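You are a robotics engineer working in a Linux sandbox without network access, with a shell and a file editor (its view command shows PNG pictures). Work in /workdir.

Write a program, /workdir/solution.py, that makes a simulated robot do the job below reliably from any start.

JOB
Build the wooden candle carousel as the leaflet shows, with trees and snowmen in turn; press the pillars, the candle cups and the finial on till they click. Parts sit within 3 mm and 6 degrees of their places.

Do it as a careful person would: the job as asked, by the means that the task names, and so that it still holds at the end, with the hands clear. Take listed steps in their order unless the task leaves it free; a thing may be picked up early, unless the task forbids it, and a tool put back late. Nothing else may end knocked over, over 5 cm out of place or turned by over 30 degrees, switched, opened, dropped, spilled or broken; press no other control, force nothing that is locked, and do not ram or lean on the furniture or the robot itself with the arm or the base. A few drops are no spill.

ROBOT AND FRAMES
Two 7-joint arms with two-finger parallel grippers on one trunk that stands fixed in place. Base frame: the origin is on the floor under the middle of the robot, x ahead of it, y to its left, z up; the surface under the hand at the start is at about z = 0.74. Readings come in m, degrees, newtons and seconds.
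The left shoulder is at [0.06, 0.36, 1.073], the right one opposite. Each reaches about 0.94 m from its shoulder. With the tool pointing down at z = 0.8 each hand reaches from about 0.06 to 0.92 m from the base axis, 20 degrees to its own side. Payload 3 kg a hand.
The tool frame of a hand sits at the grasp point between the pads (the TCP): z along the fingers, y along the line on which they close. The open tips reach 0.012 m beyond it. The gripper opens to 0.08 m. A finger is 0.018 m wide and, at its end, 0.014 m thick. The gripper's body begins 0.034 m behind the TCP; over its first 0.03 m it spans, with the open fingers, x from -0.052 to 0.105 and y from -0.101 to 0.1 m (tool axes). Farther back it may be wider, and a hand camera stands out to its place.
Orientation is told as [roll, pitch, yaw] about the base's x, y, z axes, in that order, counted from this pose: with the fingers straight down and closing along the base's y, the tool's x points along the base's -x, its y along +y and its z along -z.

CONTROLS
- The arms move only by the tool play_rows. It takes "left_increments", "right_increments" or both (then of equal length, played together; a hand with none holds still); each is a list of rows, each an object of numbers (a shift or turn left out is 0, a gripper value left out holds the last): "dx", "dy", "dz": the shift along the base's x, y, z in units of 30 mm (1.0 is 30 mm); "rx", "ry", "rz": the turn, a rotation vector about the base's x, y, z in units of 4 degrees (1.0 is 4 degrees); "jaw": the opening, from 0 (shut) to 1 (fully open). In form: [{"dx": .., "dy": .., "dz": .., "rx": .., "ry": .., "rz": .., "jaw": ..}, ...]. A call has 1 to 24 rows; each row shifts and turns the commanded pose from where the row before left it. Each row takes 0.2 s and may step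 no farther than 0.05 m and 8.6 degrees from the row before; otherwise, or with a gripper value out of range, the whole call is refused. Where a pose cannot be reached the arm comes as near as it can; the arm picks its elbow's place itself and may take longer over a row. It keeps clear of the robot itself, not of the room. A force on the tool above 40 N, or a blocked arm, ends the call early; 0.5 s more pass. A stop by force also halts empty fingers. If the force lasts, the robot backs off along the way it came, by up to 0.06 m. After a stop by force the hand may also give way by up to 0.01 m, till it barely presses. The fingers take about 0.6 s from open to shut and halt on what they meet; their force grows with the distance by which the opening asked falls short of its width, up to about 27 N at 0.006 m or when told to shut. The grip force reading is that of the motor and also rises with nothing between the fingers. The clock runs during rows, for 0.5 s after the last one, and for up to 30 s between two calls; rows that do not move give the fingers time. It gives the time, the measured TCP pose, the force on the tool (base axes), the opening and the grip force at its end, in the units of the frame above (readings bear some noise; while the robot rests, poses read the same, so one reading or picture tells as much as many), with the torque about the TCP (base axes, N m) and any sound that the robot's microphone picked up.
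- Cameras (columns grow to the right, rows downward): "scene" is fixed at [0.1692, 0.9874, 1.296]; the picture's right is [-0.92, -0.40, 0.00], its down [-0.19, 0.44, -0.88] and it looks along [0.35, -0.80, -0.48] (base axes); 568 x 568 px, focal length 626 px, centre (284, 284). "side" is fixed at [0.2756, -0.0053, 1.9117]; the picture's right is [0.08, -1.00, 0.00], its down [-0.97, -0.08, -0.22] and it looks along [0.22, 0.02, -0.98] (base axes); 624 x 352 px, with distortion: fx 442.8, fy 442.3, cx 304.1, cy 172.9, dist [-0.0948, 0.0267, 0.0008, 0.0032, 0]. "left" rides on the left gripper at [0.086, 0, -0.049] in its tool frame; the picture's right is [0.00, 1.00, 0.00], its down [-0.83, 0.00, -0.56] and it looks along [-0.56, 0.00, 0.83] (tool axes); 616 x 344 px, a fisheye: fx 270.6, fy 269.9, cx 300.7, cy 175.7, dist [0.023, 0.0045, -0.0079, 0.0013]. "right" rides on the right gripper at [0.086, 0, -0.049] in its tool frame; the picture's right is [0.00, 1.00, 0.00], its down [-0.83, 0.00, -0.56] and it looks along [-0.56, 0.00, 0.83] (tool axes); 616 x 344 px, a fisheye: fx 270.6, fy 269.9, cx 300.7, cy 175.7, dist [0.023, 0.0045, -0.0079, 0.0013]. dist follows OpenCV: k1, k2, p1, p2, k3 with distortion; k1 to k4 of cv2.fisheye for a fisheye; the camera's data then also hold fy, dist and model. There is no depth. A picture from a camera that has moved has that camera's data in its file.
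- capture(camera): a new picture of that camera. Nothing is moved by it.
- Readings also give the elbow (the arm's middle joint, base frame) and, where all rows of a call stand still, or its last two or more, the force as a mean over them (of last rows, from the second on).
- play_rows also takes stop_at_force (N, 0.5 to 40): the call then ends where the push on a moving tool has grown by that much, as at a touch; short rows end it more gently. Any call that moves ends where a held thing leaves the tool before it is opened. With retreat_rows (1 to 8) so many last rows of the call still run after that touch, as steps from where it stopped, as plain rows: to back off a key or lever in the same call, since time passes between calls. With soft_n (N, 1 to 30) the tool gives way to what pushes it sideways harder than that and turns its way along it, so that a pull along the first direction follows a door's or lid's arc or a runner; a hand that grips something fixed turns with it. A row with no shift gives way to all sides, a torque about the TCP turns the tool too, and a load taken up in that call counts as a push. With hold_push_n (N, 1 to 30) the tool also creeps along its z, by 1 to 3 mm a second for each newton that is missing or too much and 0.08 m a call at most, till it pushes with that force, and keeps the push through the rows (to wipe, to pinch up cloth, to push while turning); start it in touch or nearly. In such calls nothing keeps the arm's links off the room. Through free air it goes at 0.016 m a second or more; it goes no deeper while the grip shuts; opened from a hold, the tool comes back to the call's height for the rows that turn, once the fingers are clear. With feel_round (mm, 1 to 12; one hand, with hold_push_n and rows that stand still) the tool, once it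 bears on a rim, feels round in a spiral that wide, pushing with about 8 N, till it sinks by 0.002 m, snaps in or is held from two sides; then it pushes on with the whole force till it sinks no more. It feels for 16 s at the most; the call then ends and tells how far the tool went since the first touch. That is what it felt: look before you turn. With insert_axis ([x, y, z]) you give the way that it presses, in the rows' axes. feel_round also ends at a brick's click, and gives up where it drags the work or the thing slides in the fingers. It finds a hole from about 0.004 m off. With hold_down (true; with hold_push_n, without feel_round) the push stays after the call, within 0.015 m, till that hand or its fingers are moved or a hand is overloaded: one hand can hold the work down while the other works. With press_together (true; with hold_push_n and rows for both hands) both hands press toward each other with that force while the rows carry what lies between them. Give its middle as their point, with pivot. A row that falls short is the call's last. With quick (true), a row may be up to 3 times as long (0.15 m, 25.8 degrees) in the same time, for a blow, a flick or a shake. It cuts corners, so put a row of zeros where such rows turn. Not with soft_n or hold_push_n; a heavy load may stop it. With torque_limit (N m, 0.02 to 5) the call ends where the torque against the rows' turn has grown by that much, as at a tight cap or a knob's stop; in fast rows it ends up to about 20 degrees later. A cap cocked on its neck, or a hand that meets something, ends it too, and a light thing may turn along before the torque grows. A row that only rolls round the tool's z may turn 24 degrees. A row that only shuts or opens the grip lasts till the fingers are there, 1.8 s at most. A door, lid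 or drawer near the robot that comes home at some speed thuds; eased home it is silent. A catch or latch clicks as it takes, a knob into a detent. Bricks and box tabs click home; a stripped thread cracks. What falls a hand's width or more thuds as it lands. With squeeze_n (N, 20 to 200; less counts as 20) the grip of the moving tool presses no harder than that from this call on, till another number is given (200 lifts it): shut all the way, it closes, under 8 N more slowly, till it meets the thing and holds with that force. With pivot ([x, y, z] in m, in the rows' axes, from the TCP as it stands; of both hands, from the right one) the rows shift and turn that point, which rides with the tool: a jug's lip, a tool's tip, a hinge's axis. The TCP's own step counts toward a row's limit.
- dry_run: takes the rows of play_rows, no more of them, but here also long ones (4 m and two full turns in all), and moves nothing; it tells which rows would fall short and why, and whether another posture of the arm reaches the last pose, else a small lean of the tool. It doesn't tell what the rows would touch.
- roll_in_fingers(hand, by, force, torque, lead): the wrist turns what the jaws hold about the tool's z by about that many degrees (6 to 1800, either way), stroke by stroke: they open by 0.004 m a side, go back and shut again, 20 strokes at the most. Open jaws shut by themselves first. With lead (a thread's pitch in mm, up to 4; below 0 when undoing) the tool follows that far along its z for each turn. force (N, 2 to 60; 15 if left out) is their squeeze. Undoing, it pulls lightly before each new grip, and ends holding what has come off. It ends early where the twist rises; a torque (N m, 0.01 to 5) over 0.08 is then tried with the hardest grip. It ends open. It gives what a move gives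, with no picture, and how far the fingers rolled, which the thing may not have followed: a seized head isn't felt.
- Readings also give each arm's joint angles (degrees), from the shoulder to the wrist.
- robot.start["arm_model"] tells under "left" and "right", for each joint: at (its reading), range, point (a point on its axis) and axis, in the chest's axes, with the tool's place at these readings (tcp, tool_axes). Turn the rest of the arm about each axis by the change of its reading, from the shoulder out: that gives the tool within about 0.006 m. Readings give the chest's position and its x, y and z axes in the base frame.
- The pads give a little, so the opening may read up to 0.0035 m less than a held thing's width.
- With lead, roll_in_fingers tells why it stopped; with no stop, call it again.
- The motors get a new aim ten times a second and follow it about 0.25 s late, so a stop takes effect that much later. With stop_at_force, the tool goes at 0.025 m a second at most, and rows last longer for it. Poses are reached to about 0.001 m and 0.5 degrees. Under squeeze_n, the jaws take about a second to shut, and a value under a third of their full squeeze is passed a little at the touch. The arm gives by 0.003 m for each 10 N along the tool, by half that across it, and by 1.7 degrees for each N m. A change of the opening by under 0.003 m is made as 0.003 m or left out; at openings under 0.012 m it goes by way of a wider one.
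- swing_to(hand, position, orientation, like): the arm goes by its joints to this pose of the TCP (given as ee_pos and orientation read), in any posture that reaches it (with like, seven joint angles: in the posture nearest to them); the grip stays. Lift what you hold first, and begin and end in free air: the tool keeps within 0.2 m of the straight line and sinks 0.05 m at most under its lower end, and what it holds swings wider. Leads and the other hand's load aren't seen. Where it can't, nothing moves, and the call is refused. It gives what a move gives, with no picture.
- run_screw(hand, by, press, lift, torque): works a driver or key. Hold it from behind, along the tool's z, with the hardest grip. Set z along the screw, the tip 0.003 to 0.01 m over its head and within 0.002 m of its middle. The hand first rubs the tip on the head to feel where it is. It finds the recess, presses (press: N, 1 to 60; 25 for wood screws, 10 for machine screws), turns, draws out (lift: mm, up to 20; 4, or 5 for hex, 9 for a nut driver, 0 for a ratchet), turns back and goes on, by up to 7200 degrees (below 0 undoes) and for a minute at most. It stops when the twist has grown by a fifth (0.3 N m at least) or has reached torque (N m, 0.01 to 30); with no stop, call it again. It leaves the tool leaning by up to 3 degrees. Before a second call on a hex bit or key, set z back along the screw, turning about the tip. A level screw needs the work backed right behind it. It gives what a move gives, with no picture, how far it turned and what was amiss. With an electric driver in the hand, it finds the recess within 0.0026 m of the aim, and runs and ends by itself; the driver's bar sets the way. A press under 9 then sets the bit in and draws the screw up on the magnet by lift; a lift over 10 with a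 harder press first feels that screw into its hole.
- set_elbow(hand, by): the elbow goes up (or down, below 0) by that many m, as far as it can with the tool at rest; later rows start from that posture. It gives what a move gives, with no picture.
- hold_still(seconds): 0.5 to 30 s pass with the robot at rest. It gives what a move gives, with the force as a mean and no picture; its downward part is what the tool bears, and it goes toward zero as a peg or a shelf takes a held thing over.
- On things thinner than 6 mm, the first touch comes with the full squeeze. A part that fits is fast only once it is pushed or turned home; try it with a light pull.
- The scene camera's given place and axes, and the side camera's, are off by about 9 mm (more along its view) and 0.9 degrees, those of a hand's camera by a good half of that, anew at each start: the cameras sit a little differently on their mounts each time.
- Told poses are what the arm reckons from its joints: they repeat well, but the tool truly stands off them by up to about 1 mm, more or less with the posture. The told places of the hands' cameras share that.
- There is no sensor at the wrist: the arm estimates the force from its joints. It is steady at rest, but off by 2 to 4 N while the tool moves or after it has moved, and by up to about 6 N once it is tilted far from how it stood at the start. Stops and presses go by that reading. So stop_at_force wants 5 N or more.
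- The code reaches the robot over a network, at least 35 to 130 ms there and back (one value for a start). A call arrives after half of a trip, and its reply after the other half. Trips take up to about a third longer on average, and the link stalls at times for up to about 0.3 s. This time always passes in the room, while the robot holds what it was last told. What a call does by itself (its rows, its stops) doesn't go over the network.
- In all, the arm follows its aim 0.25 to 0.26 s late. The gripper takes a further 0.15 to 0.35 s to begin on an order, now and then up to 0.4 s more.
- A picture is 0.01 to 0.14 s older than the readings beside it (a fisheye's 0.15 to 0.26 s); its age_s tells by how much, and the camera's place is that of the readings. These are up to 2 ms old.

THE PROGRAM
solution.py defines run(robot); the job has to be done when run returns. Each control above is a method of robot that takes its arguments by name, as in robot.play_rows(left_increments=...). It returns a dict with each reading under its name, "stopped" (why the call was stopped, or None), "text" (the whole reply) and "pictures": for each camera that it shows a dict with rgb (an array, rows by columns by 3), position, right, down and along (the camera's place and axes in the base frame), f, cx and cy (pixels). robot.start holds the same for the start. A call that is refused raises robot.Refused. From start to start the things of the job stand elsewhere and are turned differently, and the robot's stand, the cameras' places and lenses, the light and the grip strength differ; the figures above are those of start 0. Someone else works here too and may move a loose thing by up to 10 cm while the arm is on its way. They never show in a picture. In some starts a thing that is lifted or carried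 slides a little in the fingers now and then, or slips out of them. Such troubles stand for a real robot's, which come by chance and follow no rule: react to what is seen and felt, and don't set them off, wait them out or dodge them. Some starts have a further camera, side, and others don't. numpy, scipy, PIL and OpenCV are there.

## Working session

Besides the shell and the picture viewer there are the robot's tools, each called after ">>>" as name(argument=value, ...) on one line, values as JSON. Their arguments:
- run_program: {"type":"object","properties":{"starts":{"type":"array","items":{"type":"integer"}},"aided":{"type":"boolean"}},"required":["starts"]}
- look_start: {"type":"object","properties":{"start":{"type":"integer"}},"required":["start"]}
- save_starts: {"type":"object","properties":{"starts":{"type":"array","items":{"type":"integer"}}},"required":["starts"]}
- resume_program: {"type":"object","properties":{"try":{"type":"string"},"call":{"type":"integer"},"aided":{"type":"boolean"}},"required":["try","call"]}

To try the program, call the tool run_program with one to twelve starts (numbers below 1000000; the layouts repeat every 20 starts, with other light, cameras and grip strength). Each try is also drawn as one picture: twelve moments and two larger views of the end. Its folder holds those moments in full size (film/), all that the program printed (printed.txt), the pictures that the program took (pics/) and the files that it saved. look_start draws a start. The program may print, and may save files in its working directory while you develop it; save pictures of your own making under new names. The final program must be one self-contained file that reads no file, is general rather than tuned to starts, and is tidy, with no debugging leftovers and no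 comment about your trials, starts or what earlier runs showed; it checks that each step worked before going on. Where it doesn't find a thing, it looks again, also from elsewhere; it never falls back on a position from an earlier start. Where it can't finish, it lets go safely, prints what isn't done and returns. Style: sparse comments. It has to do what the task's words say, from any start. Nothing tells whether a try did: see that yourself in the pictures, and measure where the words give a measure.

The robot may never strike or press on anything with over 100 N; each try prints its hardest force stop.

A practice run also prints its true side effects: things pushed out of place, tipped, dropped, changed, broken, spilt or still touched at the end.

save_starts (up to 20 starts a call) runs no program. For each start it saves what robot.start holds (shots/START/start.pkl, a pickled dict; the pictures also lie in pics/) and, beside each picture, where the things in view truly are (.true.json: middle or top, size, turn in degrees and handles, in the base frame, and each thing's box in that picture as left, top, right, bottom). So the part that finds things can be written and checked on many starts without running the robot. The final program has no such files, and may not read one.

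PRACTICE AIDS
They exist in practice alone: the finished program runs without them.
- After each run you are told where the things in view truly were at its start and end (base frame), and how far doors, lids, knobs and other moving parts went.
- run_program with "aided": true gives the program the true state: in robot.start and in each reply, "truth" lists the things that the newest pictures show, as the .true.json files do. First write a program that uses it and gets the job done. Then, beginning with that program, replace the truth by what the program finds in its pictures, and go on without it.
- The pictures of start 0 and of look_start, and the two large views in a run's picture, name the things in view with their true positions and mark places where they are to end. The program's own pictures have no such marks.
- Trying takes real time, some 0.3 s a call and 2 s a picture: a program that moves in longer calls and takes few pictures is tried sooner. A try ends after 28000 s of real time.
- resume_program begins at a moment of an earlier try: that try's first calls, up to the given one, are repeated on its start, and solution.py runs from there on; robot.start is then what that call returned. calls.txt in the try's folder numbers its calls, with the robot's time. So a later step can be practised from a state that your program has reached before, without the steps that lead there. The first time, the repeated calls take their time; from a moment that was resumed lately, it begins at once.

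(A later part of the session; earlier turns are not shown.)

```bash
cd /workdir && python3 lg.py 023_start412; python3 lg.py 023_start417 | head -30; for r in runs/023_*; do echo $r; python3 - <<EOF
import re
m=[]
for l in open('$r/log.txt'):
    x=re.search(r' F \[(\S+) (\S+) (\S+)\]',l)
    if x:
        f=[float(v) for v in x.groups()]; m.append((round(sum(v*v for v in f)**.5,1),l.split()[0],(re.search(r"\{.*\}",l) or [''])[0]))
print(sorted(m)[::-1][:5])
EOF
done
```

```text
023_start412
 #1
   ex 4 <776 394 767 tip111 -83> [0.12 <785 394 789 tip37 20> 0.11 <846 402 870 tip122 -176> 0.11 <793 368 794 tip26 70>]
   ex 4 <601 395 750 tip84 42> [0.97 <601 395 750 tip85 44> 0.96 <601 395 750 tip84 44> 0.96 <601 395 750 tip84 44>]
   ex 5 None [0.35 <401 101 886 tip66 133> 0.26 <386 71 890 tip69 112> 0.25 <376 58 877 tip56 103>]
   ex 5 None [0.21 <779 80 877 tip62 99> 0.17 <459 107 893 tip76 -94> 0.15 <458 77 891 tip70 66>] !! not found: snowman
361 l turntable c0.0 p0/0: #49 !stopped in row 7 (left hand): the held thing left the tool;  !! the left arm stopped: stopped in row 7 (left hand): the held thing 
   ex 5 <621 302 755 tip17 94> [0.80 <623 303 762 tip162 -152> 0.72 <621 302 755 tip17 94> 0.67 <621 302 755 tip17 51>] !! no way to move the turntable
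   ex 5 <624 303 766 tip158 -146> [0.81 <622 302 754 tip16 94> 0.74 <624 303 762 tip162 -151> 0.48 <625 304 765 tip157 -152>]
599 l turntable c0.1 p16/-1: #81 P-0.4 C0.9 [0.7 0.0 -1.3] 0.4
639 r snowman c0.5 p-36/-36: #86 SLID0.8 [-2.2 -0.1 0.2] [0.7 -5.0 -0.2] P1.1 C0.9 [-0.2 -0.6 0.9] 0.3
684 l snowman c1.6 p-36/-36: #91 SLID0.8 [-1.7 -0.2 -0.4] [0.0 -3.8 0.0] P0.4 C0.9 [0.0 0.7 1.2] 0.0
741 r tree c2.1 p-33/-33: #98 P-0.5 C0.8 [-0.0 0.6 -0.5] 0.6
807 l tree c4.1 p-33/-33: #105 P0.1 C0.8 [-0.2 -0.6 -0.4] 0.5
848 r pillar c0.0 p-8/-8: #110 at0.64 P1.8 !snap17 C0.8 [0.3 -0.3 0.8] 0.0
884 r pillar c0.0 p-8/-8: #115 P1.5 !snap18 C0.8 [0.4 -0.1 1.1] 0.3
925 l pillar c0.0 p-8/-8: #120 P1.2 !snap13 C0.7 [0.3 0.1 0.4] 0.1
969 r pillar c0.0 p-8/-8: #125 P1.8 !snap17 C0.7 [-0.2 0.3 1.4] 0.0
1004 r cup c0.5 p-16/-16: #130 !! the cup was missed
1067 l cup c0.5 p-16/-16: #141 P1.7 !snap15 C0.9 [-0.3 0.3 0.4] 0.3
1134 r cup c0.6 p-16/-16: #146 SLID0.9 [-1.5 -0.2 -0.0] [-0.4 -3.4 -0.0] h.69 SLID0.7 [2.0 0.3 -0.3] [0.0 5.6 -0.0] P1.7 !snap18 C0.9 [-0.1 0.0 0.8] 0.4
1179 l cup c0.8 p-16/-16: #151 h.61 SLID0.9 [-0.7 -0.7 -0.8] [-1.0 -1.8 -0.0] P0.9 !snap14 C0.9 [0.0 0.0 0.8] 0.2
1225 r cup c0.9 p-16/-16: #156 SLID0.9 [-1.0 0.4 -0.1] [0.2 -2.4 -0.2] P7.3 P1.5 !snap16 C0.9 [-0.0 -0.4 1.1] 0.1
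1270 r candle c0.3 p-8/-8: #162 SLID0.9 [-0.9 0.2 1.7] [-0.2 0.9 0.0] P1.7 C0.9 [-0.1 -0.2 1.4] 0.2
1308 l candle c0.4 p-8/-8: #167 SLID1.0 [-0.8 -0.2 1.6] [-0.1 -0.1 -0.0] P10.5 P0.9 C0.9 [0.2 -0.2 0.4] 0.3
1354 r candle c0.4 p-8/-8: #173 P-0.0 C0.8 [-0.0 -0.2 0.7] 0.3
1397 l candle c0.6 p-16/-16: #178 P0.5 C0.9 [-0.0 0.2 1.7] 0.7
1428 l frame c3.8 p-16/-16: #183 P-0.2 C0.8 [0.1 -0.5 -0.1] 0.4
1471 l fan c0.5 p0/0: #188 h.44 SLID0.8 [-0.1 -0.1 -2.5] [-0.1 0.0 0.7] P-2.3 C0.8 [0.4 0.3 -1.5] 0.2
1513 l finial c0.4 p-30/54: #193 h.69 SLID0.8 [0.8 -0.0 -6.9] [-0.0 -0.0 -0.0] h.40 SLID0.9 [-1.5 -0.5 7.1] [-0.6 0.0 -0.0] P0.5 !snap16 C1.0 [-0.1 -0.1 0.0] 0.4
023_start417
 #1
   ex 4 <392 235 750 tip83 -92> [1.00 <392 234 750 tip84 -93> 1.00 <391 234 750 tip84 -93> 0.99 <391 234 750 tip84 -93>]
226 r finial c3.7 p-16/-17: #25 h.52 SLID0.9 [2.1 0.3 0.5] [0.2 0.0 0.0]
267 l turntable c0.0 p0/0: #27 P-0.3 C0.8 [0.3 -0.1 -1.4] 0.3
299 l snowman c0.5 p-36/-36: #32 !stopped in row 13 (left hand): the held thing left the tool; !! the left arm stopped: stopped in row 13 (left hand): the held thing
   ex 4 <545 185 777 tip97 110> [0.80 <545 185 775 tip96 110> 0.80 <545 185 775 tip96 110> 0.24 <536 183 755 tip88 98>]
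   ex 4 <381 -59 749 tip84 -0> [0.98 <382 -59 749 tip84 -0> 0.98 <382 -59 749 tip83 -0> 0.98 <382 -59 749 tip85 -0>]
451 l snowman c4.7 p0/0: GRIP31 #52
483 r snowman c0.9 p-36/-36: #54 P0.6 C0.9 [0.0 -0.5 1.2] 0.2
529 l snowman c2.0 p40/-54: #59 h.63 SLID0.9 [2.7 -1.0 1.2] [-0.3 -1.4 0.0] P0.7 C0.9 [0.6 0.7 0.9] 0.3
592 r tree c3.1 p-33/-33: #66 P0.5 C0.8 [-0.1 0.5 -0.2] 0.3
633 l tree c1.9 p-16/-16: #71
668 l tree c3.7 p-30/-30: #73 P0.4 C0.8 [0.0 -0.2 -0.2] 0.5
700 l pillar c0.0 p-8/-8: #78 P1.5 !snap18 C0.8 [-0.0 0.5 0.6] 0.1
739 r pillar c0.0 p-8/-8: #83 P1.5 !snap18 C0.8 [-0.3 -0.1 0.8] 0.1
775 r pillar c0.0 p-8/-8: #88 at0.63 P1.3 !snap18 C0.9 [-0.0 -0.1 0.6] 0.1
807 r pillar c0.0 p-8/-8: #93 P1.4 !snap16 C0.8 [-0.5 0.2 0.8] 0.1
853 l cup c0.4 p-16/-16: #98 SLID0.8 [0.2 0.0 0.9] [-0.1 2.8 0.0] P1.5 !snap16 C1.0 [-0.2 -0.1 0.4] 0.1
898 l cup c0.7 p-16/-16: #103 !! the cup was missed
992 l cup c0.8 p-16/-16: #114 h.69 SLID0.8 [2.6 0.0 -1.4] [0.1 5.5 0.2] P0.7 !snap17 C0.8 [-0.3 -0.0 0.0] 0.3
1041 r cup c1.0 p-8/-8: #119 SLID0.8 [1.2 0.5 -1.4] [0.1 2.5 -0.0] P0.7 !snap17 C0.9 [-0.1 -0.0 0.4] 0.1
1076 r cup c1.4 p-16/-16: #124 SLID0.9 [0.7 0.5 -0.3] [-0.5 1.8 -0.0] SLID0.8 [-1.2 -0.4 0.5] [0.1 -0.6 -0.0] P1.3 !snap17 C0.9 [0.1 -0.1 0.3] 0.0
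1126 l candle c0.3 p-8/-8: #129 P0.8 C0.9 [-0.2 0.2 1.3] 0.2
1169 r candle c0.5 p-8/-8: #134 SLID0.9 [-0.8 0.7 1.3] [-0.3 -0.8 0.0] P0.7 C0.9 [-0.3 -0.1 1.3] 0.7
1199 r candle c0.5 p-8/-8: #139 P1.0 C0.9 [-0.2 -0.1 0.4] 0.2
1242 l candle c0.3 p-8/-8: #144 P0.7 C0.9 [0.4 0.1 0.8] 0.1
1276 l frame c1.5 p-16/-16: #149 P-0.1 C0.8 [0.1 0.1 -0.1] 0.2
1321 l fan c0.8 p8/8: #154 P-1.8 C0.9 [-0.0 0.0 -1.9] 0.2
1373 r finial c0.5 p-30/54: #159 h.69 SLID0.9 [-0.2 0.6 1.5] [0.2 0.0 -0.0] P1.7 !snap12 C1.0 [0.0 -0.0 -0.5] 0.2
runs/023_start411
[(19.5, '572.6', "{'stop_at_force': 16.9}"), (18.1, '1071.4', "{'stop_at_force': 14.7}"), (15.7, '656.3', "{'stop_at_force': 18.0}"), (6.9, '604.6', "{'stop_at_force': 10}"), (6.7, '887.5', "{'stop_at_force': 10}")]
runs/023_start412
[(19.8, '958.6', "{'stop_at_force': 13.1}"), (19.0, '1544.3', "{'stop_at_force': 16.1}"), (18.6, '1118.4', "{'stop_at_force': 15.2}"), (18.0, '1001.1', "{'stop_at_force': 17.5}"), (8.5, '955.4', "{'stop_at_force': 10}")]
runs/023_start417
[(13.3, '1027.7', "{'stop_at_force': 17.3}"), (8.7, '1404.3', "{'stop_at_force': 10}"), (6.0, '1024.1', "{'stop_at_force': 10}"), (5.0, '1028.5', ''), (4.9, '888.9', "{'stop_at_force': 10}")]
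runs/023_start418
[(23.2, '953.0', "{'stop_at_force': 14.8}"), (17.0, '703.0', "{'stop_at_force': 14.8}"), (16.0, '949.6', "{'stop_at_force': 15.8}"), (15.0, '1124.2', ''), (8.3, '546.9', "{'stop_at_force': 10}")]
```

```bash
cd /workdir && python3 - <<'EOF'
L=[l.split() for l in open('runs/020_start417/calls.txt')]
s='';prev=0
for n,t,_,c in L:
    t=float(t)
    k={'capture':'C','play_rows':'p','set_elbow':'e','dry_run':'\nD','swing_to':'S'}[c]
    if c=='dry_run': s+='\n%s D '%n
    elif c=='capture': s+='C%s '%n
    elif c=='play_rows': s+='%.1f '%(t-prev)
    else: s+=k+' '
    prev=t
print('\n'.join(l[:330] for l in s.split('\n')))
EOF
```

```text
1.3 0.9 0.8 0.8 3.8 e 2.6 C8 3.7 C10 3.7 C12 3.3 C14 3.3 C16 5.2 e e 2.2 e C22 e 3.6 e C26 e 3.6 e C30 e 3.1 C33 3.3 C35 30.6 e S 5.4 1.8 e C42 e 4.2 e C46 e 4.0 e C50 e 4.0 e C54 e 4.2 C57 6.2 2.8 e 5.5 2.5 e C64 e 4.2 e C68 e 4.2 e C72 e 4.3 e C76 e 4.2 e C80 e 5.4 3.5 C84 4.9 e C87 e e 5.4 4.8 e C93 e 4.6 e C97 e 4.8 e 
101 D e 5.4 2.5 e C106 2.1 1.9 1.2 1.8 C111 e 4.0 e 3.8 1.2 2.1 e 5.4 1.3 e 
122 D 5.4 1.4 e C126 2.1 2.0 1.2 1.7 C131 e 1.7 1.1 1.0 0.8 e 5.4 1.1 e C141 e 3.6 e C145 e 3.6 e C149 e 3.2 e C153 e 3.2 e C157 3.9 e e 3.0 e C163 3.7 C165 3.7 C167 3.3 C169 3.3 C171 11.4 C173 4.7 e C176 e 4.6 e C180 e 4.8 C183 10.1 2.9 e 
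187 D e 4.2 C190 2.1 2.0 1.2 1.7 C195 3.6 C197 3.1 C199 1.9 3.9 1.0 2.2 C204 
205 D 5.4 e C208 2.1 2.0 1.1 1.8 C213 e 4.8 e C217 3.1 C219 2.0 2.9 1.6 2.2 C224 e 5.2 e 
228 D 5.7 1.8 e C232 2.1 1.9 1.2 1.8 C237 e 5.2 C240 3.4 C242 2.2 3.0 1.1 2.2 C247 6.8 e C250 2.2 1.1 2.6 1.2 2.1 C256 e 
258 D e 5.4 1.0 C262 1.9 2.0 1.2 1.7 C267 5.4 e C270 2.8 C272 1.5 3.0 1.2 2.1 C277 e 5.1 e C281 2.2 1.5 2.6 1.2 2.1 C287 e 5.6 1.2 e S e 
294 D e 
296 D e 5.4 1.9 e C301 2.1 1.9 1.2 1.8 C306 e 5.6 2.1 e 3.8 1.1 2.2 e 
315 D e 2.0 e C319 2.1 2.0 1.2 1.7 C324 e 4.8 e C328 2.8 C330 1.6 2.8 1.2 2.1 C335 e 
337 D e 3.6 e C341 2.2 2.0 1.1 2.0 C346 e 3.8 e C350 3.0 C352 1.4 2.8 3.6 0.7 1.2 2.2 C359 e 5.0 e 
363 D 5.0 e C366 2.2 2.0 1.1 1.8 C371 e 5.0 e C375 2.7 C377 1.5 2.7 2.9 0.8 1.2 2.1 C384 
385 D 3.6 C387 2.0 2.0 1.1 1.8 C392 4.5 C394 2.6 C396 1.5 2.9 3.2 0.8 1.2 2.1 C403 
404 D 4.8 e C407 2.2 2.0 1.1 1.8 C412 e 5.4 0.9 e C417 3.1 C419 2.0 3.0 3.0 0.7 1.2 2.2 C426 7.8 1.7 e e 
431 D e 5.6 2.9 e C436 2.1 2.0 1.2 1.7 C441 e 5.4 2.4 C445 2.9 C447 1.4 2.8 2.9 0.7 1.2 2.2 C454 e 
456 D e 5.2 e C460 2.1 2.0 1.1 1.8 C465 e 5.4 0.8 C469 3.0 C471 1.4 2.8 3.6 0.7 1.4 2.2 C478 6.6 2.3 e e 
483 D e 5.4 1.8 e C488 0.9 2.8 e 5.4 1.0 C494 3.7 C496 3.7 C498 3.3 C500 3.3 C502 4.5 e S e 2.2 C508 3.7 C510 3.7 C512 3.3 C514 3.3 C516 20.6 e S 
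520 D 5.4 1.1 e C524 2.1 1.9 1.2 1.8 C529 e 4.8 C532 3.2 C534 1.5 2.7 3.4 0.7 1.2 2.2 C541 
542 D 5.0 C544 1.9 1.9 1.0 1.7 C549 5.7 1.4 e C553 2.9 C555 1.7 2.7 3.6 3.0 0.7 1.2 2.2 C563 e 5.4 1.8 e S 
569 D 6.1 3.1 e C573 2.1 1.9 1.2 1.8 C578 5.6 0.7 C581 2.7 C583 1.5 3.2 1.6 2.1 C588 6.6 e 
591 D 5.4 0.8 e C595 2.1 2.0 1.2 1.7 C600 e 4.2 e C604 2.9 C606 1.4 3.2 1.6 2.2 C611 e 
613 D e 5.4 C616 2.1 2.0 1.1 1.8 C621 3.9 C623 2.6 C625 1.5 3.2 1.6 2.1 C630 6.2 1.8 e S e 
636 D e 5.4 2.4 e C641 2.1 2.0 1.2 1.7 C646 e 4.0 C649 2.6 C651 1.5 3.1 1.6 2.2 C656 e 
658 D e 5.4 1.4 C662 2.1 2.0 1.2 1.7 C667 5.9 e C670 3.0 C672 1.9 5.4 5.4 2.4 1.1 2.2 C679 e 
681 D e 5.5 1.2 C685 2.1 2.0 1.1 1.8 C690 6.8 0.8 e C694 4.7 C696 3.8 5.3 2.6 1.2 2.1 C702 e 4.6 e 
706 D 5.6 1.8 C709 2.1 2.0 1.2 1.8 C714 e 5.4 1.4 e C719 2.9 C721 1.5 2.8 2.7 0.8 1.1 2.2 C728 1.1 e 1.2 e 0.7 e 5.6 1.1 e S 
```

```bash
cd /workdir && cat > solution.py <<'EOF'
def run(robot):
    for side in ('left', 'right'):
        print(side, [robot.start[side + k] for k in ('_ee_pos', '_orientation', '_ft_force', '_torque', '_width')])
    print(robot.start['stopped'], robot.start.get('heard'))
EOF
```

```text
(no output)
```

>>> resume_program(try="020_start417", call=559)

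```text
start 417: the program ran to its end; ended at 1049 s after 0 calls; force stops 1, the hardest at 40 N; side effects: car cup1 is still touched; picture: runs/024_start417/film.png
truly, at the start (base frame, m): carousel base middle [0.564, 0.13, 0.761], turned -95.0 degrees; carousel turntable middle [0.648, 0.343, 0.835], turned -103.0 degrees; wooden snowman middle [0.383, 0.266, 0.77], turned 27.0 degrees; red candle middle [0.578, -0.06, 0.779], turned -90.0 degrees; wooden fir tree middle [0.735, -0.221, 0.771], turned 33.0 degrees; red candle middle [0.578, -0.12, 0.779], turned -90.0 degrees; wooden snowman middle [0.389, 0.069, 0.77], turned -123.0 degrees; red candle middle [0.578, -0.18, 0.779], turned -90.0 degrees; wooden fir tree middle [0.513, -0.125, 0.771], turned -47.0 degrees; red candle middle [0.578, -0.24, 0.779], turned -90.0 degrees; carousel top frame middle [0.726, 0.521, 0.751], turned -89.0 degrees; carousel fan middle [0.448, 0.566, 0.757], turned -151.0 degrees; carousel pillar middle [0.642, -0.06, 0.81], turned -90.0 degrees; candle cup middle [0.489, -0.287, 0.754], turned -144.0 degrees; carousel pillar middle [0.642, -0.12, 0.81], turned -90.0 degrees; candle cup middle [0.502, -0.357, 0.754], turned -84.0 degrees
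truly, at the end (base frame, m): carousel base middle [0.562, 0.129, 0.761], turned -95.0 degrees; carousel turntable middle [0.562, 0.129, 0.86], turned -178.0 degrees; wooden snowman middle [0.594, 0.131, 0.804], turned -25.0 degrees; red candle middle [0.578, -0.06, 0.779], turned -90.0 degrees; wooden fir tree middle [0.563, 0.097, 0.805], turned 8.0 degrees; red candle middle [0.578, -0.12, 0.779], turned -90.0 degrees; wooden snowman middle [0.53, 0.128, 0.804], turned 112.0 degrees; red candle middle [0.578, -0.18, 0.779], turned -90.0 degrees; wooden fir tree middle [0.561, 0.161, 0.805], turned -130.0 degrees; red candle middle [0.578, -0.24, 0.779], turned -90.0 degrees; carousel top frame middle [0.726, 0.521, 0.751], turned -89.0 degrees; carousel fan middle [0.448, 0.566, 0.757], turned -151.0 degrees; carousel pillar middle [0.613, 0.172, 0.825], turned -89.0 degrees; candle cup middle [0.555, 0.042, 0.776], turned 175.0 degrees; carousel pillar middle [0.52, 0.18, 0.825], turned -88.0 degrees; candle cup middle [0.474, 0.137, 0.776], turned 164.0 degrees
left [[0.4199, 0.6602, 1.15], [-0.1, -0.2, 0.1], [-1.2, -1.2, -0.1], [0.21, -0.24, -0.13], 0.0798]
right [[0.4756, 0.1374, 0.7932], [0.1, -17.1, -0.2], [0.8, -1.5, 1.4], [0.27, 0.11, 0.01], 0.0207]
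stopped in row 12 (right hand): the force on the tool changed by as much as was asked; the commanded pose now lies on the row's line, as far along as the tool got snap
```

>>> resume_program(try="020_start417", call=558)

```text
start 417: the program ran to its end; ended at 1046 s after 0 calls; force stops 1, the hardest at 40 N; side effects: car cup1 is still touched; picture: runs/025_start417/film.png
truly, at the start (base frame, m): carousel base middle [0.564, 0.13, 0.761], turned -95.0 degrees; carousel turntable middle [0.648, 0.343, 0.835], turned -103.0 degrees; wooden snowman middle [0.383, 0.266, 0.77], turned 27.0 degrees; red candle middle [0.578, -0.06, 0.779], turned -90.0 degrees; wooden fir tree middle [0.735, -0.221, 0.771], turned 33.0 degrees; red candle middle [0.578, -0.12, 0.779], turned -90.0 degrees; wooden snowman middle [0.389, 0.069, 0.77], turned -123.0 degrees; red candle middle [0.578, -0.18, 0.779], turned -90.0 degrees; wooden fir tree middle [0.513, -0.125, 0.771], turned -47.0 degrees; red candle middle [0.578, -0.24, 0.779], turned -90.0 degrees; carousel top frame middle [0.726, 0.521, 0.751], turned -89.0 degrees; carousel fan middle [0.448, 0.566, 0.757], turned -151.0 degrees; carousel pillar middle [0.642, -0.06, 0.81], turned -90.0 degrees; candle cup middle [0.489, -0.287, 0.754], turned -144.0 degrees; carousel pillar middle [0.642, -0.12, 0.81], turned -90.0 degrees; candle cup middle [0.502, -0.357, 0.754], turned -84.0 degrees
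truly, at the end (base frame, m): carousel base middle [0.562, 0.13, 0.761], turned -95.0 degrees; carousel turntable middle [0.562, 0.129, 0.86], turned -178.0 degrees; wooden snowman middle [0.594, 0.131, 0.804], turned -25.0 degrees; red candle middle [0.578, -0.06, 0.779], turned -90.0 degrees; wooden fir tree middle [0.563, 0.098, 0.805], turned 8.0 degrees; red candle middle [0.578, -0.12, 0.779], turned -90.0 degrees; wooden snowman middle [0.53, 0.128, 0.804], turned 112.0 degrees; red candle middle [0.578, -0.18, 0.779], turned -90.0 degrees; wooden fir tree middle [0.561, 0.161, 0.805], turned -131.0 degrees; red candle middle [0.578, -0.24, 0.779], turned -90.0 degrees; carousel top frame middle [0.726, 0.521, 0.751], turned -89.0 degrees; carousel fan middle [0.448, 0.566, 0.757], turned -151.0 degrees; carousel pillar middle [0.613, 0.172, 0.825], turned -90.0 degrees; candle cup middle [0.555, 0.042, 0.776], turned 175.0 degrees; carousel pillar middle [0.52, 0.18, 0.825], turned -89.0 degrees; candle cup middle [0.475, 0.138, 0.777], turned 164.0 degrees
left [[0.4197, 0.6601, 1.1501], [-0.1, -0.2, 0.1], [-2.2, -0.2, -0.4], [0.09, -0.29, -0.15], 0.0798]
right [[0.4757, 0.138, 0.7942], [0.1, -17.1, -0.2], [-1.1, -4.5, 13.1], [0.18, 0.13, 0.04], 0.0207]
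None None
```

>>> resume_program(try="020_start417", call=133)

```text
start 417: the program ran to its end; ended at 291 s after 0 calls; force stops 0; side effects: none; picture: runs/026_start417/film.png
truly, at the start (base frame, m): carousel base middle [0.564, 0.13, 0.761], turned -95.0 degrees; carousel turntable middle [0.648, 0.343, 0.835], turned -103.0 degrees; wooden snowman middle [0.383, 0.266, 0.77], turned 27.0 degrees; red candle middle [0.578, -0.06, 0.779], turned -90.0 degrees; wooden fir tree middle [0.735, -0.221, 0.771], turned 33.0 degrees; red candle middle [0.578, -0.12, 0.779], turned -90.0 degrees; wooden snowman middle [0.389, 0.069, 0.77], turned -123.0 degrees; red candle middle [0.578, -0.18, 0.779], turned -90.0 degrees; wooden fir tree middle [0.513, -0.125, 0.771], turned -47.0 degrees; red candle middle [0.578, -0.24, 0.779], turned -90.0 degrees; carousel top frame middle [0.726, 0.521, 0.751], turned -89.0 degrees; carousel fan middle [0.448, 0.566, 0.757], turned -151.0 degrees; carousel pillar middle [0.642, -0.06, 0.81], turned -90.0 degrees; candle cup middle [0.489, -0.287, 0.754], turned -144.0 degrees; carousel pillar middle [0.642, -0.12, 0.81], turned -90.0 degrees; candle cup middle [0.502, -0.357, 0.754], turned -84.0 degrees
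truly, at the end (base frame, m): carousel base middle [0.564, 0.13, 0.761], turned -95.0 degrees; carousel turntable middle [0.631, 0.298, 0.835], turned -101.0 degrees; wooden snowman middle [0.383, 0.266, 0.77], turned 27.0 degrees; red candle middle [0.578, -0.06, 0.779], turned -90.0 degrees; wooden fir tree middle [0.735, -0.221, 0.771], turned 33.0 degrees; red candle middle [0.578, -0.12, 0.779], turned -90.0 degrees; wooden snowman middle [0.389, 0.069, 0.77], turned -123.0 degrees; red candle middle [0.578, -0.18, 0.779], turned -90.0 degrees; wooden fir tree middle [0.513, -0.125, 0.771], turned -47.0 degrees; red candle middle [0.578, -0.24, 0.779], turned -90.0 degrees; carousel top frame middle [0.726, 0.521, 0.751], turned -89.0 degrees; carousel fan middle [0.448, 0.566, 0.757], turned -151.0 degrees; carousel pillar middle [0.642, -0.06, 0.81], turned -90.0 degrees; candle cup middle [0.489, -0.287, 0.754], turned -144.0 degrees; carousel pillar middle [0.642, -0.12, 0.81], turned -90.0 degrees; candle cup middle [0.502, -0.357, 0.754], turned -84.0 degrees
left [[0.6083, 0.2451, 0.9651], [-0.4, -0.2, -167.9], [0.0, -1.4, -0.8], [0.1, -0.04, -0.05], 0.0]
right [[0.4192, -0.6583, 1.1005], [0.0, 0.1, 0.0], [-0.1, 0.4, -0.6], [0.02, 0.03, -0.1], 0.0365]
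stopped in row 6 (left hand): the held thing left the tool; the commanded pose is now the measured one None
```

>>> resume_program(try="020_start417", call=345)

```text
start 417: the program ran to its end; ended at 661 s after 0 calls; force stops 0; side effects: car pillar0 is still touched; picture: runs/027_start417/film.png
truly, at the start (base frame, m): carousel base middle [0.564, 0.13, 0.761], turned -95.0 degrees; carousel turntable middle [0.648, 0.343, 0.835], turned -103.0 degrees; wooden snowman middle [0.383, 0.266, 0.77], turned 27.0 degrees; red candle middle [0.578, -0.06, 0.779], turned -90.0 degrees; wooden fir tree middle [0.735, -0.221, 0.771], turned 33.0 degrees; red candle middle [0.578, -0.12, 0.779], turned -90.0 degrees; wooden snowman middle [0.389, 0.069, 0.77], turned -123.0 degrees; red candle middle [0.578, -0.18, 0.779], turned -90.0 degrees; wooden fir tree middle [0.513, -0.125, 0.771], turned -47.0 degrees; red candle middle [0.578, -0.24, 0.779], turned -90.0 degrees; carousel top frame middle [0.726, 0.521, 0.751], turned -89.0 degrees; carousel fan middle [0.448, 0.566, 0.757], turned -151.0 degrees; carousel pillar middle [0.642, -0.06, 0.81], turned -90.0 degrees; candle cup middle [0.489, -0.287, 0.754], turned -144.0 degrees; carousel pillar middle [0.642, -0.12, 0.81], turned -90.0 degrees; candle cup middle [0.502, -0.357, 0.754], turned -84.0 degrees
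truly, at the end (base frame, m): carousel base middle [0.564, 0.13, 0.761], turned -95.0 degrees; carousel turntable middle [0.563, 0.13, 0.86], turned -178.0 degrees; wooden snowman middle [0.595, 0.131, 0.804], turned -25.0 degrees; red candle middle [0.578, -0.06, 0.779], turned -90.0 degrees; wooden fir tree middle [0.565, 0.098, 0.805], turned 8.0 degrees; red candle middle [0.578, -0.12, 0.779], turned -90.0 degrees; wooden snowman middle [0.531, 0.129, 0.804], turned 112.0 degrees; red candle middle [0.578, -0.18, 0.779], turned -90.0 degrees; wooden fir tree middle [0.562, 0.162, 0.805], turned -131.0 degrees; red candle middle [0.578, -0.24, 0.779], turned -90.0 degrees; carousel top frame middle [0.726, 0.521, 0.751], turned -89.0 degrees; carousel fan middle [0.448, 0.566, 0.757], turned -151.0 degrees; carousel pillar middle [0.641, -0.06, 0.831], turned -90.0 degrees; candle cup middle [0.489, -0.287, 0.754], turned -144.0 degrees; carousel pillar middle [0.642, -0.12, 0.81], turned -90.0 degrees; candle cup middle [0.502, -0.357, 0.754], turned -84.0 degrees
left [[0.6407, -0.0599, 0.8773], [-0.1, -7.9, -96.1], [-1.6, -2.1, -1.9], [0.11, -0.21, -0.01], 0.019]
right [[0.4199, -0.6597, 1.1502], [0.0, -0.1, -0.3], [-1.0, -0.1, -1.2], [-0.02, -0.15, -0.1], 0.0304]
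None None
```

>>> resume_program(try="020_start417", call=455)

```text
start 417: the program ran to its end; ended at 849 s after 0 calls; force stops 0; side effects: none; picture: runs/028_start417/film.png
truly, at the start (base frame, m): carousel base middle [0.564, 0.13, 0.761], turned -95.0 degrees; carousel turntable middle [0.648, 0.343, 0.835], turned -103.0 degrees; wooden snowman middle [0.383, 0.266, 0.77], turned 27.0 degrees; red candle middle [0.578, -0.06, 0.779], turned -90.0 degrees; wooden fir tree middle [0.735, -0.221, 0.771], turned 33.0 degrees; red candle middle [0.578, -0.12, 0.779], turned -90.0 degrees; wooden snowman middle [0.389, 0.069, 0.77], turned -123.0 degrees; red candle middle [0.578, -0.18, 0.779], turned -90.0 degrees; wooden fir tree middle [0.513, -0.125, 0.771], turned -47.0 degrees; red candle middle [0.578, -0.24, 0.779], turned -90.0 degrees; carousel top frame middle [0.726, 0.521, 0.751], turned -89.0 degrees; carousel fan middle [0.448, 0.566, 0.757], turned -151.0 degrees; carousel pillar middle [0.642, -0.06, 0.81], turned -90.0 degrees; candle cup middle [0.489, -0.287, 0.754], turned -144.0 degrees; carousel pillar middle [0.642, -0.12, 0.81], turned -90.0 degrees; candle cup middle [0.502, -0.357, 0.754], turned -84.0 degrees
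truly, at the end (base frame, m): carousel base middle [0.562, 0.131, 0.761], turned -95.0 degrees; carousel turntable middle [0.562, 0.131, 0.86], turned -178.0 degrees; wooden snowman middle [0.594, 0.132, 0.804], turned -25.0 degrees; red candle middle [0.578, -0.06, 0.779], turned -90.0 degrees; wooden fir tree middle [0.563, 0.099, 0.805], turned 8.0 degrees; red candle middle [0.578, -0.12, 0.779], turned -90.0 degrees; wooden snowman middle [0.53, 0.13, 0.804], turned 112.0 degrees; red candle middle [0.578, -0.18, 0.779], turned -90.0 degrees; wooden fir tree middle [0.561, 0.163, 0.805], turned -131.0 degrees; red candle middle [0.578, -0.24, 0.779], turned -90.0 degrees; carousel top frame middle [0.726, 0.521, 0.751], turned -89.0 degrees; carousel fan middle [0.448, 0.566, 0.757], turned -151.0 degrees; carousel pillar middle [0.613, 0.173, 0.825], turned -90.0 degrees; candle cup middle [0.489, -0.287, 0.754], turned -144.0 degrees; carousel pillar middle [0.52, 0.182, 0.825], turned -89.0 degrees; candle cup middle [0.502, -0.357, 0.754], turned -84.0 degrees
left [[0.5694, 0.2184, 0.8523], [0.1, -17.3, -96.1], [-2.1, -0.2, -3.0], [-0.16, -0.33, -0.02], 0.0359]
right [[0.4199, -0.6611, 1.1006], [-0.3, -0.4, -0.3], [-0.4, -0.4, -0.6], [0.09, -0.01, -0.11], 0.0336]
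None None
```

>>> resume_program(try="020_start417", call=519)

```text
start 417: the program ran to its end; ended at 980 s after 0 calls; force stops 0; side effects: none; picture: runs/029_start417/film.png
truly, at the start (base frame, m): carousel base middle [0.564, 0.13, 0.761], turned -95.0 degrees; carousel turntable middle [0.648, 0.343, 0.835], turned -103.0 degrees; wooden snowman middle [0.383, 0.266, 0.77], turned 27.0 degrees; red candle middle [0.578, -0.06, 0.779], turned -90.0 degrees; wooden fir tree middle [0.735, -0.221, 0.771], turned 33.0 degrees; red candle middle [0.578, -0.12, 0.779], turned -90.0 degrees; wooden snowman middle [0.389, 0.069, 0.77], turned -123.0 degrees; red candle middle [0.578, -0.18, 0.779], turned -90.0 degrees; wooden fir tree middle [0.513, -0.125, 0.771], turned -47.0 degrees; red candle middle [0.578, -0.24, 0.779], turned -90.0 degrees; carousel top frame middle [0.726, 0.521, 0.751], turned -89.0 degrees; carousel fan middle [0.448, 0.566, 0.757], turned -151.0 degrees; carousel pillar middle [0.642, -0.06, 0.81], turned -90.0 degrees; candle cup middle [0.489, -0.287, 0.754], turned -144.0 degrees; carousel pillar middle [0.642, -0.12, 0.81], turned -90.0 degrees; candle cup middle [0.502, -0.357, 0.754], turned -84.0 degrees
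truly, at the end (base frame, m): carousel base middle [0.562, 0.131, 0.761], turned -95.0 degrees; carousel turntable middle [0.562, 0.131, 0.86], turned -178.0 degrees; wooden snowman middle [0.594, 0.132, 0.804], turned -25.0 degrees; red candle middle [0.578, -0.06, 0.779], turned -90.0 degrees; wooden fir tree middle [0.563, 0.099, 0.805], turned 8.0 degrees; red candle middle [0.578, -0.12, 0.779], turned -90.0 degrees; wooden snowman middle [0.53, 0.13, 0.804], turned 112.0 degrees; red candle middle [0.578, -0.18, 0.779], turned -90.0 degrees; wooden fir tree middle [0.561, 0.163, 0.805], turned -131.0 degrees; red candle middle [0.578, -0.24, 0.779], turned -90.0 degrees; carousel top frame middle [0.726, 0.521, 0.751], turned -89.0 degrees; carousel fan middle [0.448, 0.566, 0.757], turned -151.0 degrees; carousel pillar middle [0.613, 0.173, 0.825], turned -90.0 degrees; candle cup middle [0.576, -0.323, 0.754], turned -149.0 degrees; carousel pillar middle [0.52, 0.182, 0.825], turned -89.0 degrees; candle cup middle [0.502, -0.357, 0.754], turned -84.0 degrees
left [[0.42, 0.6601, 1.1501], [-0.1, -0.1, -0.1], [-1.1, -0.9, -1.3], [0.12, -0.25, -0.17], 0.0796]
right [[0.42, -0.6603, 1.1502], [0.1, 0.0, 0.0], [-1.2, 0.2, -1.3], [0.19, -0.19, -0.07], 0.08]
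None None
```

>>> resume_program(try="020_start417", call=537)

```text
start 417: the program ran to its end; ended at 1012 s after 0 calls; force stops 0; side effects: car cup0 is still touched; picture: runs/030_start417/film.png
truly, at the start (base frame, m): carousel base middle [0.564, 0.13, 0.761], turned -95.0 degrees; carousel turntable middle [0.648, 0.343, 0.835], turned -103.0 degrees; wooden snowman middle [0.383, 0.266, 0.77], turned 27.0 degrees; red candle middle [0.578, -0.06, 0.779], turned -90.0 degrees; wooden fir tree middle [0.735, -0.221, 0.771], turned 33.0 degrees; red candle middle [0.578, -0.12, 0.779], turned -90.0 degrees; wooden snowman middle [0.389, 0.069, 0.77], turned -123.0 degrees; red candle middle [0.578, -0.18, 0.779], turned -90.0 degrees; wooden fir tree middle [0.513, -0.125, 0.771], turned -47.0 degrees; red candle middle [0.578, -0.24, 0.779], turned -90.0 degrees; carousel top frame middle [0.726, 0.521, 0.751], turned -89.0 degrees; carousel fan middle [0.448, 0.566, 0.757], turned -151.0 degrees; carousel pillar middle [0.642, -0.06, 0.81], turned -90.0 degrees; candle cup middle [0.489, -0.287, 0.754], turned -144.0 degrees; carousel pillar middle [0.642, -0.12, 0.81], turned -90.0 degrees; candle cup middle [0.502, -0.357, 0.754], turned -84.0 degrees
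truly, at the end (base frame, m): carousel base middle [0.562, 0.13, 0.761], turned -95.0 degrees; carousel turntable middle [0.562, 0.13, 0.86], turned -178.0 degrees; wooden snowman middle [0.594, 0.131, 0.804], turned -25.0 degrees; red candle middle [0.578, -0.06, 0.779], turned -90.0 degrees; wooden fir tree middle [0.563, 0.098, 0.805], turned 8.0 degrees; red candle middle [0.578, -0.12, 0.779], turned -90.0 degrees; wooden snowman middle [0.53, 0.129, 0.804], turned 112.0 degrees; red candle middle [0.578, -0.18, 0.779], turned -90.0 degrees; wooden fir tree middle [0.561, 0.162, 0.805], turned -130.0 degrees; red candle middle [0.578, -0.24, 0.779], turned -90.0 degrees; carousel top frame middle [0.726, 0.521, 0.751], turned -89.0 degrees; carousel fan middle [0.448, 0.566, 0.757], turned -151.0 degrees; carousel pillar middle [0.613, 0.173, 0.825], turned -89.0 degrees; candle cup middle [0.555, 0.042, 0.776], turned 176.0 degrees; carousel pillar middle [0.52, 0.181, 0.825], turned -88.0 degrees; candle cup middle [0.502, -0.357, 0.754], turned -84.0 degrees
left [[0.4198, 0.6603, 1.1499], [-0.1, -0.1, -0.1], [-0.8, -0.8, -0.5], [0.03, -0.09, -0.04], 0.0796]
right [[0.5552, 0.0425, 0.7923], [-0.1, -10.7, 84.2], [-3.5, 2.4, 1.3], [0.05, -0.2, -0.03], 0.0207]
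stopped in row 15 (right hand): the force on the tool changed by as much as was asked; the commanded pose now lies on the row's line, as far along as the tool got snap
```

>>> resume_program(try="020_start417", call=547)

```text
start 417: the program ran to its end; ended at 1027 s after 0 calls; force stops 0; side effects: car cup1 is still touched; picture: runs/031_start417/film.png
truly, at the start (base frame, m): carousel base middle [0.564, 0.13, 0.761], turned -95.0 degrees; carousel turntable middle [0.648, 0.343, 0.835], turned -103.0 degrees; wooden snowman middle [0.383, 0.266, 0.77], turned 27.0 degrees; red candle middle [0.578, -0.06, 0.779], turned -90.0 degrees; wooden fir tree middle [0.735, -0.221, 0.771], turned 33.0 degrees; red candle middle [0.578, -0.12, 0.779], turned -90.0 degrees; wooden snowman middle [0.389, 0.069, 0.77], turned -123.0 degrees; red candle middle [0.578, -0.18, 0.779], turned -90.0 degrees; wooden fir tree middle [0.513, -0.125, 0.771], turned -47.0 degrees; red candle middle [0.578, -0.24, 0.779], turned -90.0 degrees; carousel top frame middle [0.726, 0.521, 0.751], turned -89.0 degrees; carousel fan middle [0.448, 0.566, 0.757], turned -151.0 degrees; carousel pillar middle [0.642, -0.06, 0.81], turned -90.0 degrees; candle cup middle [0.489, -0.287, 0.754], turned -144.0 degrees; carousel pillar middle [0.642, -0.12, 0.81], turned -90.0 degrees; candle cup middle [0.502, -0.357, 0.754], turned -84.0 degrees
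truly, at the end (base frame, m): carousel base middle [0.562, 0.13, 0.761], turned -95.0 degrees; carousel turntable middle [0.562, 0.13, 0.86], turned -178.0 degrees; wooden snowman middle [0.594, 0.131, 0.804], turned -25.0 degrees; red candle middle [0.578, -0.06, 0.779], turned -90.0 degrees; wooden fir tree middle [0.563, 0.098, 0.805], turned 8.0 degrees; red candle middle [0.578, -0.12, 0.779], turned -90.0 degrees; wooden snowman middle [0.53, 0.129, 0.804], turned 112.0 degrees; red candle middle [0.578, -0.18, 0.779], turned -90.0 degrees; wooden fir tree middle [0.561, 0.162, 0.805], turned -130.0 degrees; red candle middle [0.578, -0.24, 0.779], turned -90.0 degrees; carousel top frame middle [0.726, 0.521, 0.751], turned -89.0 degrees; carousel fan middle [0.448, 0.566, 0.757], turned -151.0 degrees; carousel pillar middle [0.612, 0.173, 0.825], turned -89.0 degrees; candle cup middle [0.555, 0.042, 0.776], turned 176.0 degrees; carousel pillar middle [0.519, 0.18, 0.825], turned -88.0 degrees; candle cup middle [0.502, -0.358, 0.754], turned -83.0 degrees
left [[0.4199, 0.6604, 1.1499], [-0.1, -0.1, -0.1], [-2.6, 0.6, -1.3], [-0.13, -0.35, -0.08], 0.0796]
right [[0.5015, -0.3566, 0.7712], [0.2, -15.9, 108.1], [-0.5, -0.4, 2.4], [0.16, -0.11, -0.12], 0.0205]
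None None
```

>>> resume_program(try="020_start417", call=556)

```text
start 417: the program ran to its end; ended at 1043 s after 0 calls; force stops 0; side effects: car cup1 is still touched; picture: runs/032_start417/film.png
truly, at the start (base frame, m): carousel base middle [0.564, 0.13, 0.761], turned -95.0 degrees; carousel turntable middle [0.648, 0.343, 0.835], turned -103.0 degrees; wooden snowman middle [0.383, 0.266, 0.77], turned 27.0 degrees; red candle middle [0.578, -0.06, 0.779], turned -90.0 degrees; wooden fir tree middle [0.735, -0.221, 0.771], turned 33.0 degrees; red candle middle [0.578, -0.12, 0.779], turned -90.0 degrees; wooden snowman middle [0.389, 0.069, 0.77], turned -123.0 degrees; red candle middle [0.578, -0.18, 0.779], turned -90.0 degrees; wooden fir tree middle [0.513, -0.125, 0.771], turned -47.0 degrees; red candle middle [0.578, -0.24, 0.779], turned -90.0 degrees; carousel top frame middle [0.726, 0.521, 0.751], turned -89.0 degrees; carousel fan middle [0.448, 0.566, 0.757], turned -151.0 degrees; carousel pillar middle [0.642, -0.06, 0.81], turned -90.0 degrees; candle cup middle [0.489, -0.287, 0.754], turned -144.0 degrees; carousel pillar middle [0.642, -0.12, 0.81], turned -90.0 degrees; candle cup middle [0.502, -0.357, 0.754], turned -84.0 degrees
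truly, at the end (base frame, m): carousel base middle [0.562, 0.13, 0.761], turned -95.0 degrees; carousel turntable middle [0.562, 0.13, 0.86], turned -178.0 degrees; wooden snowman middle [0.594, 0.131, 0.804], turned -25.0 degrees; red candle middle [0.578, -0.06, 0.779], turned -90.0 degrees; wooden fir tree middle [0.563, 0.098, 0.805], turned 8.0 degrees; red candle middle [0.578, -0.12, 0.779], turned -90.0 degrees; wooden snowman middle [0.53, 0.129, 0.804], turned 112.0 degrees; red candle middle [0.578, -0.18, 0.779], turned -90.0 degrees; wooden fir tree middle [0.561, 0.162, 0.805], turned -130.0 degrees; red candle middle [0.578, -0.24, 0.779], turned -90.0 degrees; carousel top frame middle [0.726, 0.521, 0.751], turned -89.0 degrees; carousel fan middle [0.448, 0.566, 0.757], turned -151.0 degrees; carousel pillar middle [0.612, 0.173, 0.825], turned -89.0 degrees; candle cup middle [0.555, 0.042, 0.776], turned 176.0 degrees; carousel pillar middle [0.519, 0.18, 0.825], turned -88.0 degrees; candle cup middle [0.474, 0.137, 0.792], turned 169.0 degrees
left [[0.42, 0.6602, 1.1499], [-0.1, -0.1, -0.1], [-2.1, -1.1, -0.5], [0.16, -0.31, -0.08], 0.0796]
right [[0.4754, 0.1377, 0.8097], [0.6, -16.9, -0.1], [-0.3, -0.3, 0.0], [0.25, -0.08, -0.07], 0.0205]
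None None
```

>>> resume_program(try="020_start417", call=557)

```text
start 417: the program ran to its end; ended at 1045 s after 0 calls; force stops 0; side effects: car cup1 is still touched; picture: runs/033_start417/film.png
truly, at the start (base frame, m): carousel base middle [0.564, 0.13, 0.761], turned -95.0 degrees; carousel turntable middle [0.648, 0.343, 0.835], turned -103.0 degrees; wooden snowman middle [0.383, 0.266, 0.77], turned 27.0 degrees; red candle middle [0.578, -0.06, 0.779], turned -90.0 degrees; wooden fir tree middle [0.735, -0.221, 0.771], turned 33.0 degrees; red candle middle [0.578, -0.12, 0.779], turned -90.0 degrees; wooden snowman middle [0.389, 0.069, 0.77], turned -123.0 degrees; red candle middle [0.578, -0.18, 0.779], turned -90.0 degrees; wooden fir tree middle [0.513, -0.125, 0.771], turned -47.0 degrees; red candle middle [0.578, -0.24, 0.779], turned -90.0 degrees; carousel top frame middle [0.726, 0.521, 0.751], turned -89.0 degrees; carousel fan middle [0.448, 0.566, 0.757], turned -151.0 degrees; carousel pillar middle [0.642, -0.06, 0.81], turned -90.0 degrees; candle cup middle [0.489, -0.287, 0.754], turned -144.0 degrees; carousel pillar middle [0.642, -0.12, 0.81], turned -90.0 degrees; candle cup middle [0.502, -0.357, 0.754], turned -84.0 degrees
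truly, at the end (base frame, m): carousel base middle [0.562, 0.13, 0.761], turned -95.0 degrees; carousel turntable middle [0.562, 0.13, 0.86], turned -178.0 degrees; wooden snowman middle [0.594, 0.131, 0.804], turned -25.0 degrees; red candle middle [0.578, -0.06, 0.779], turned -90.0 degrees; wooden fir tree middle [0.563, 0.098, 0.805], turned 8.0 degrees; red candle middle [0.578, -0.12, 0.779], turned -90.0 degrees; wooden snowman middle [0.53, 0.129, 0.804], turned 112.0 degrees; red candle middle [0.578, -0.18, 0.779], turned -90.0 degrees; wooden fir tree middle [0.561, 0.162, 0.805], turned -130.0 degrees; red candle middle [0.578, -0.24, 0.779], turned -90.0 degrees; carousel top frame middle [0.726, 0.521, 0.751], turned -89.0 degrees; carousel fan middle [0.448, 0.566, 0.757], turned -151.0 degrees; carousel pillar middle [0.612, 0.173, 0.825], turned -89.0 degrees; candle cup middle [0.555, 0.042, 0.776], turned 176.0 degrees; carousel pillar middle [0.519, 0.18, 0.825], turned -88.0 degrees; candle cup middle [0.474, 0.137, 0.78], turned 169.0 degrees
left [[0.42, 0.6602, 1.1499], [-0.1, -0.1, -0.1], [-2.3, -1.2, -0.6], [0.16, -0.34, -0.09], 0.0796]
right [[0.4758, 0.1377, 0.7968], [0.6, -16.9, -0.1], [-0.1, -1.2, -0.6], [0.41, 0.04, 0.01], 0.0205]
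None None
```

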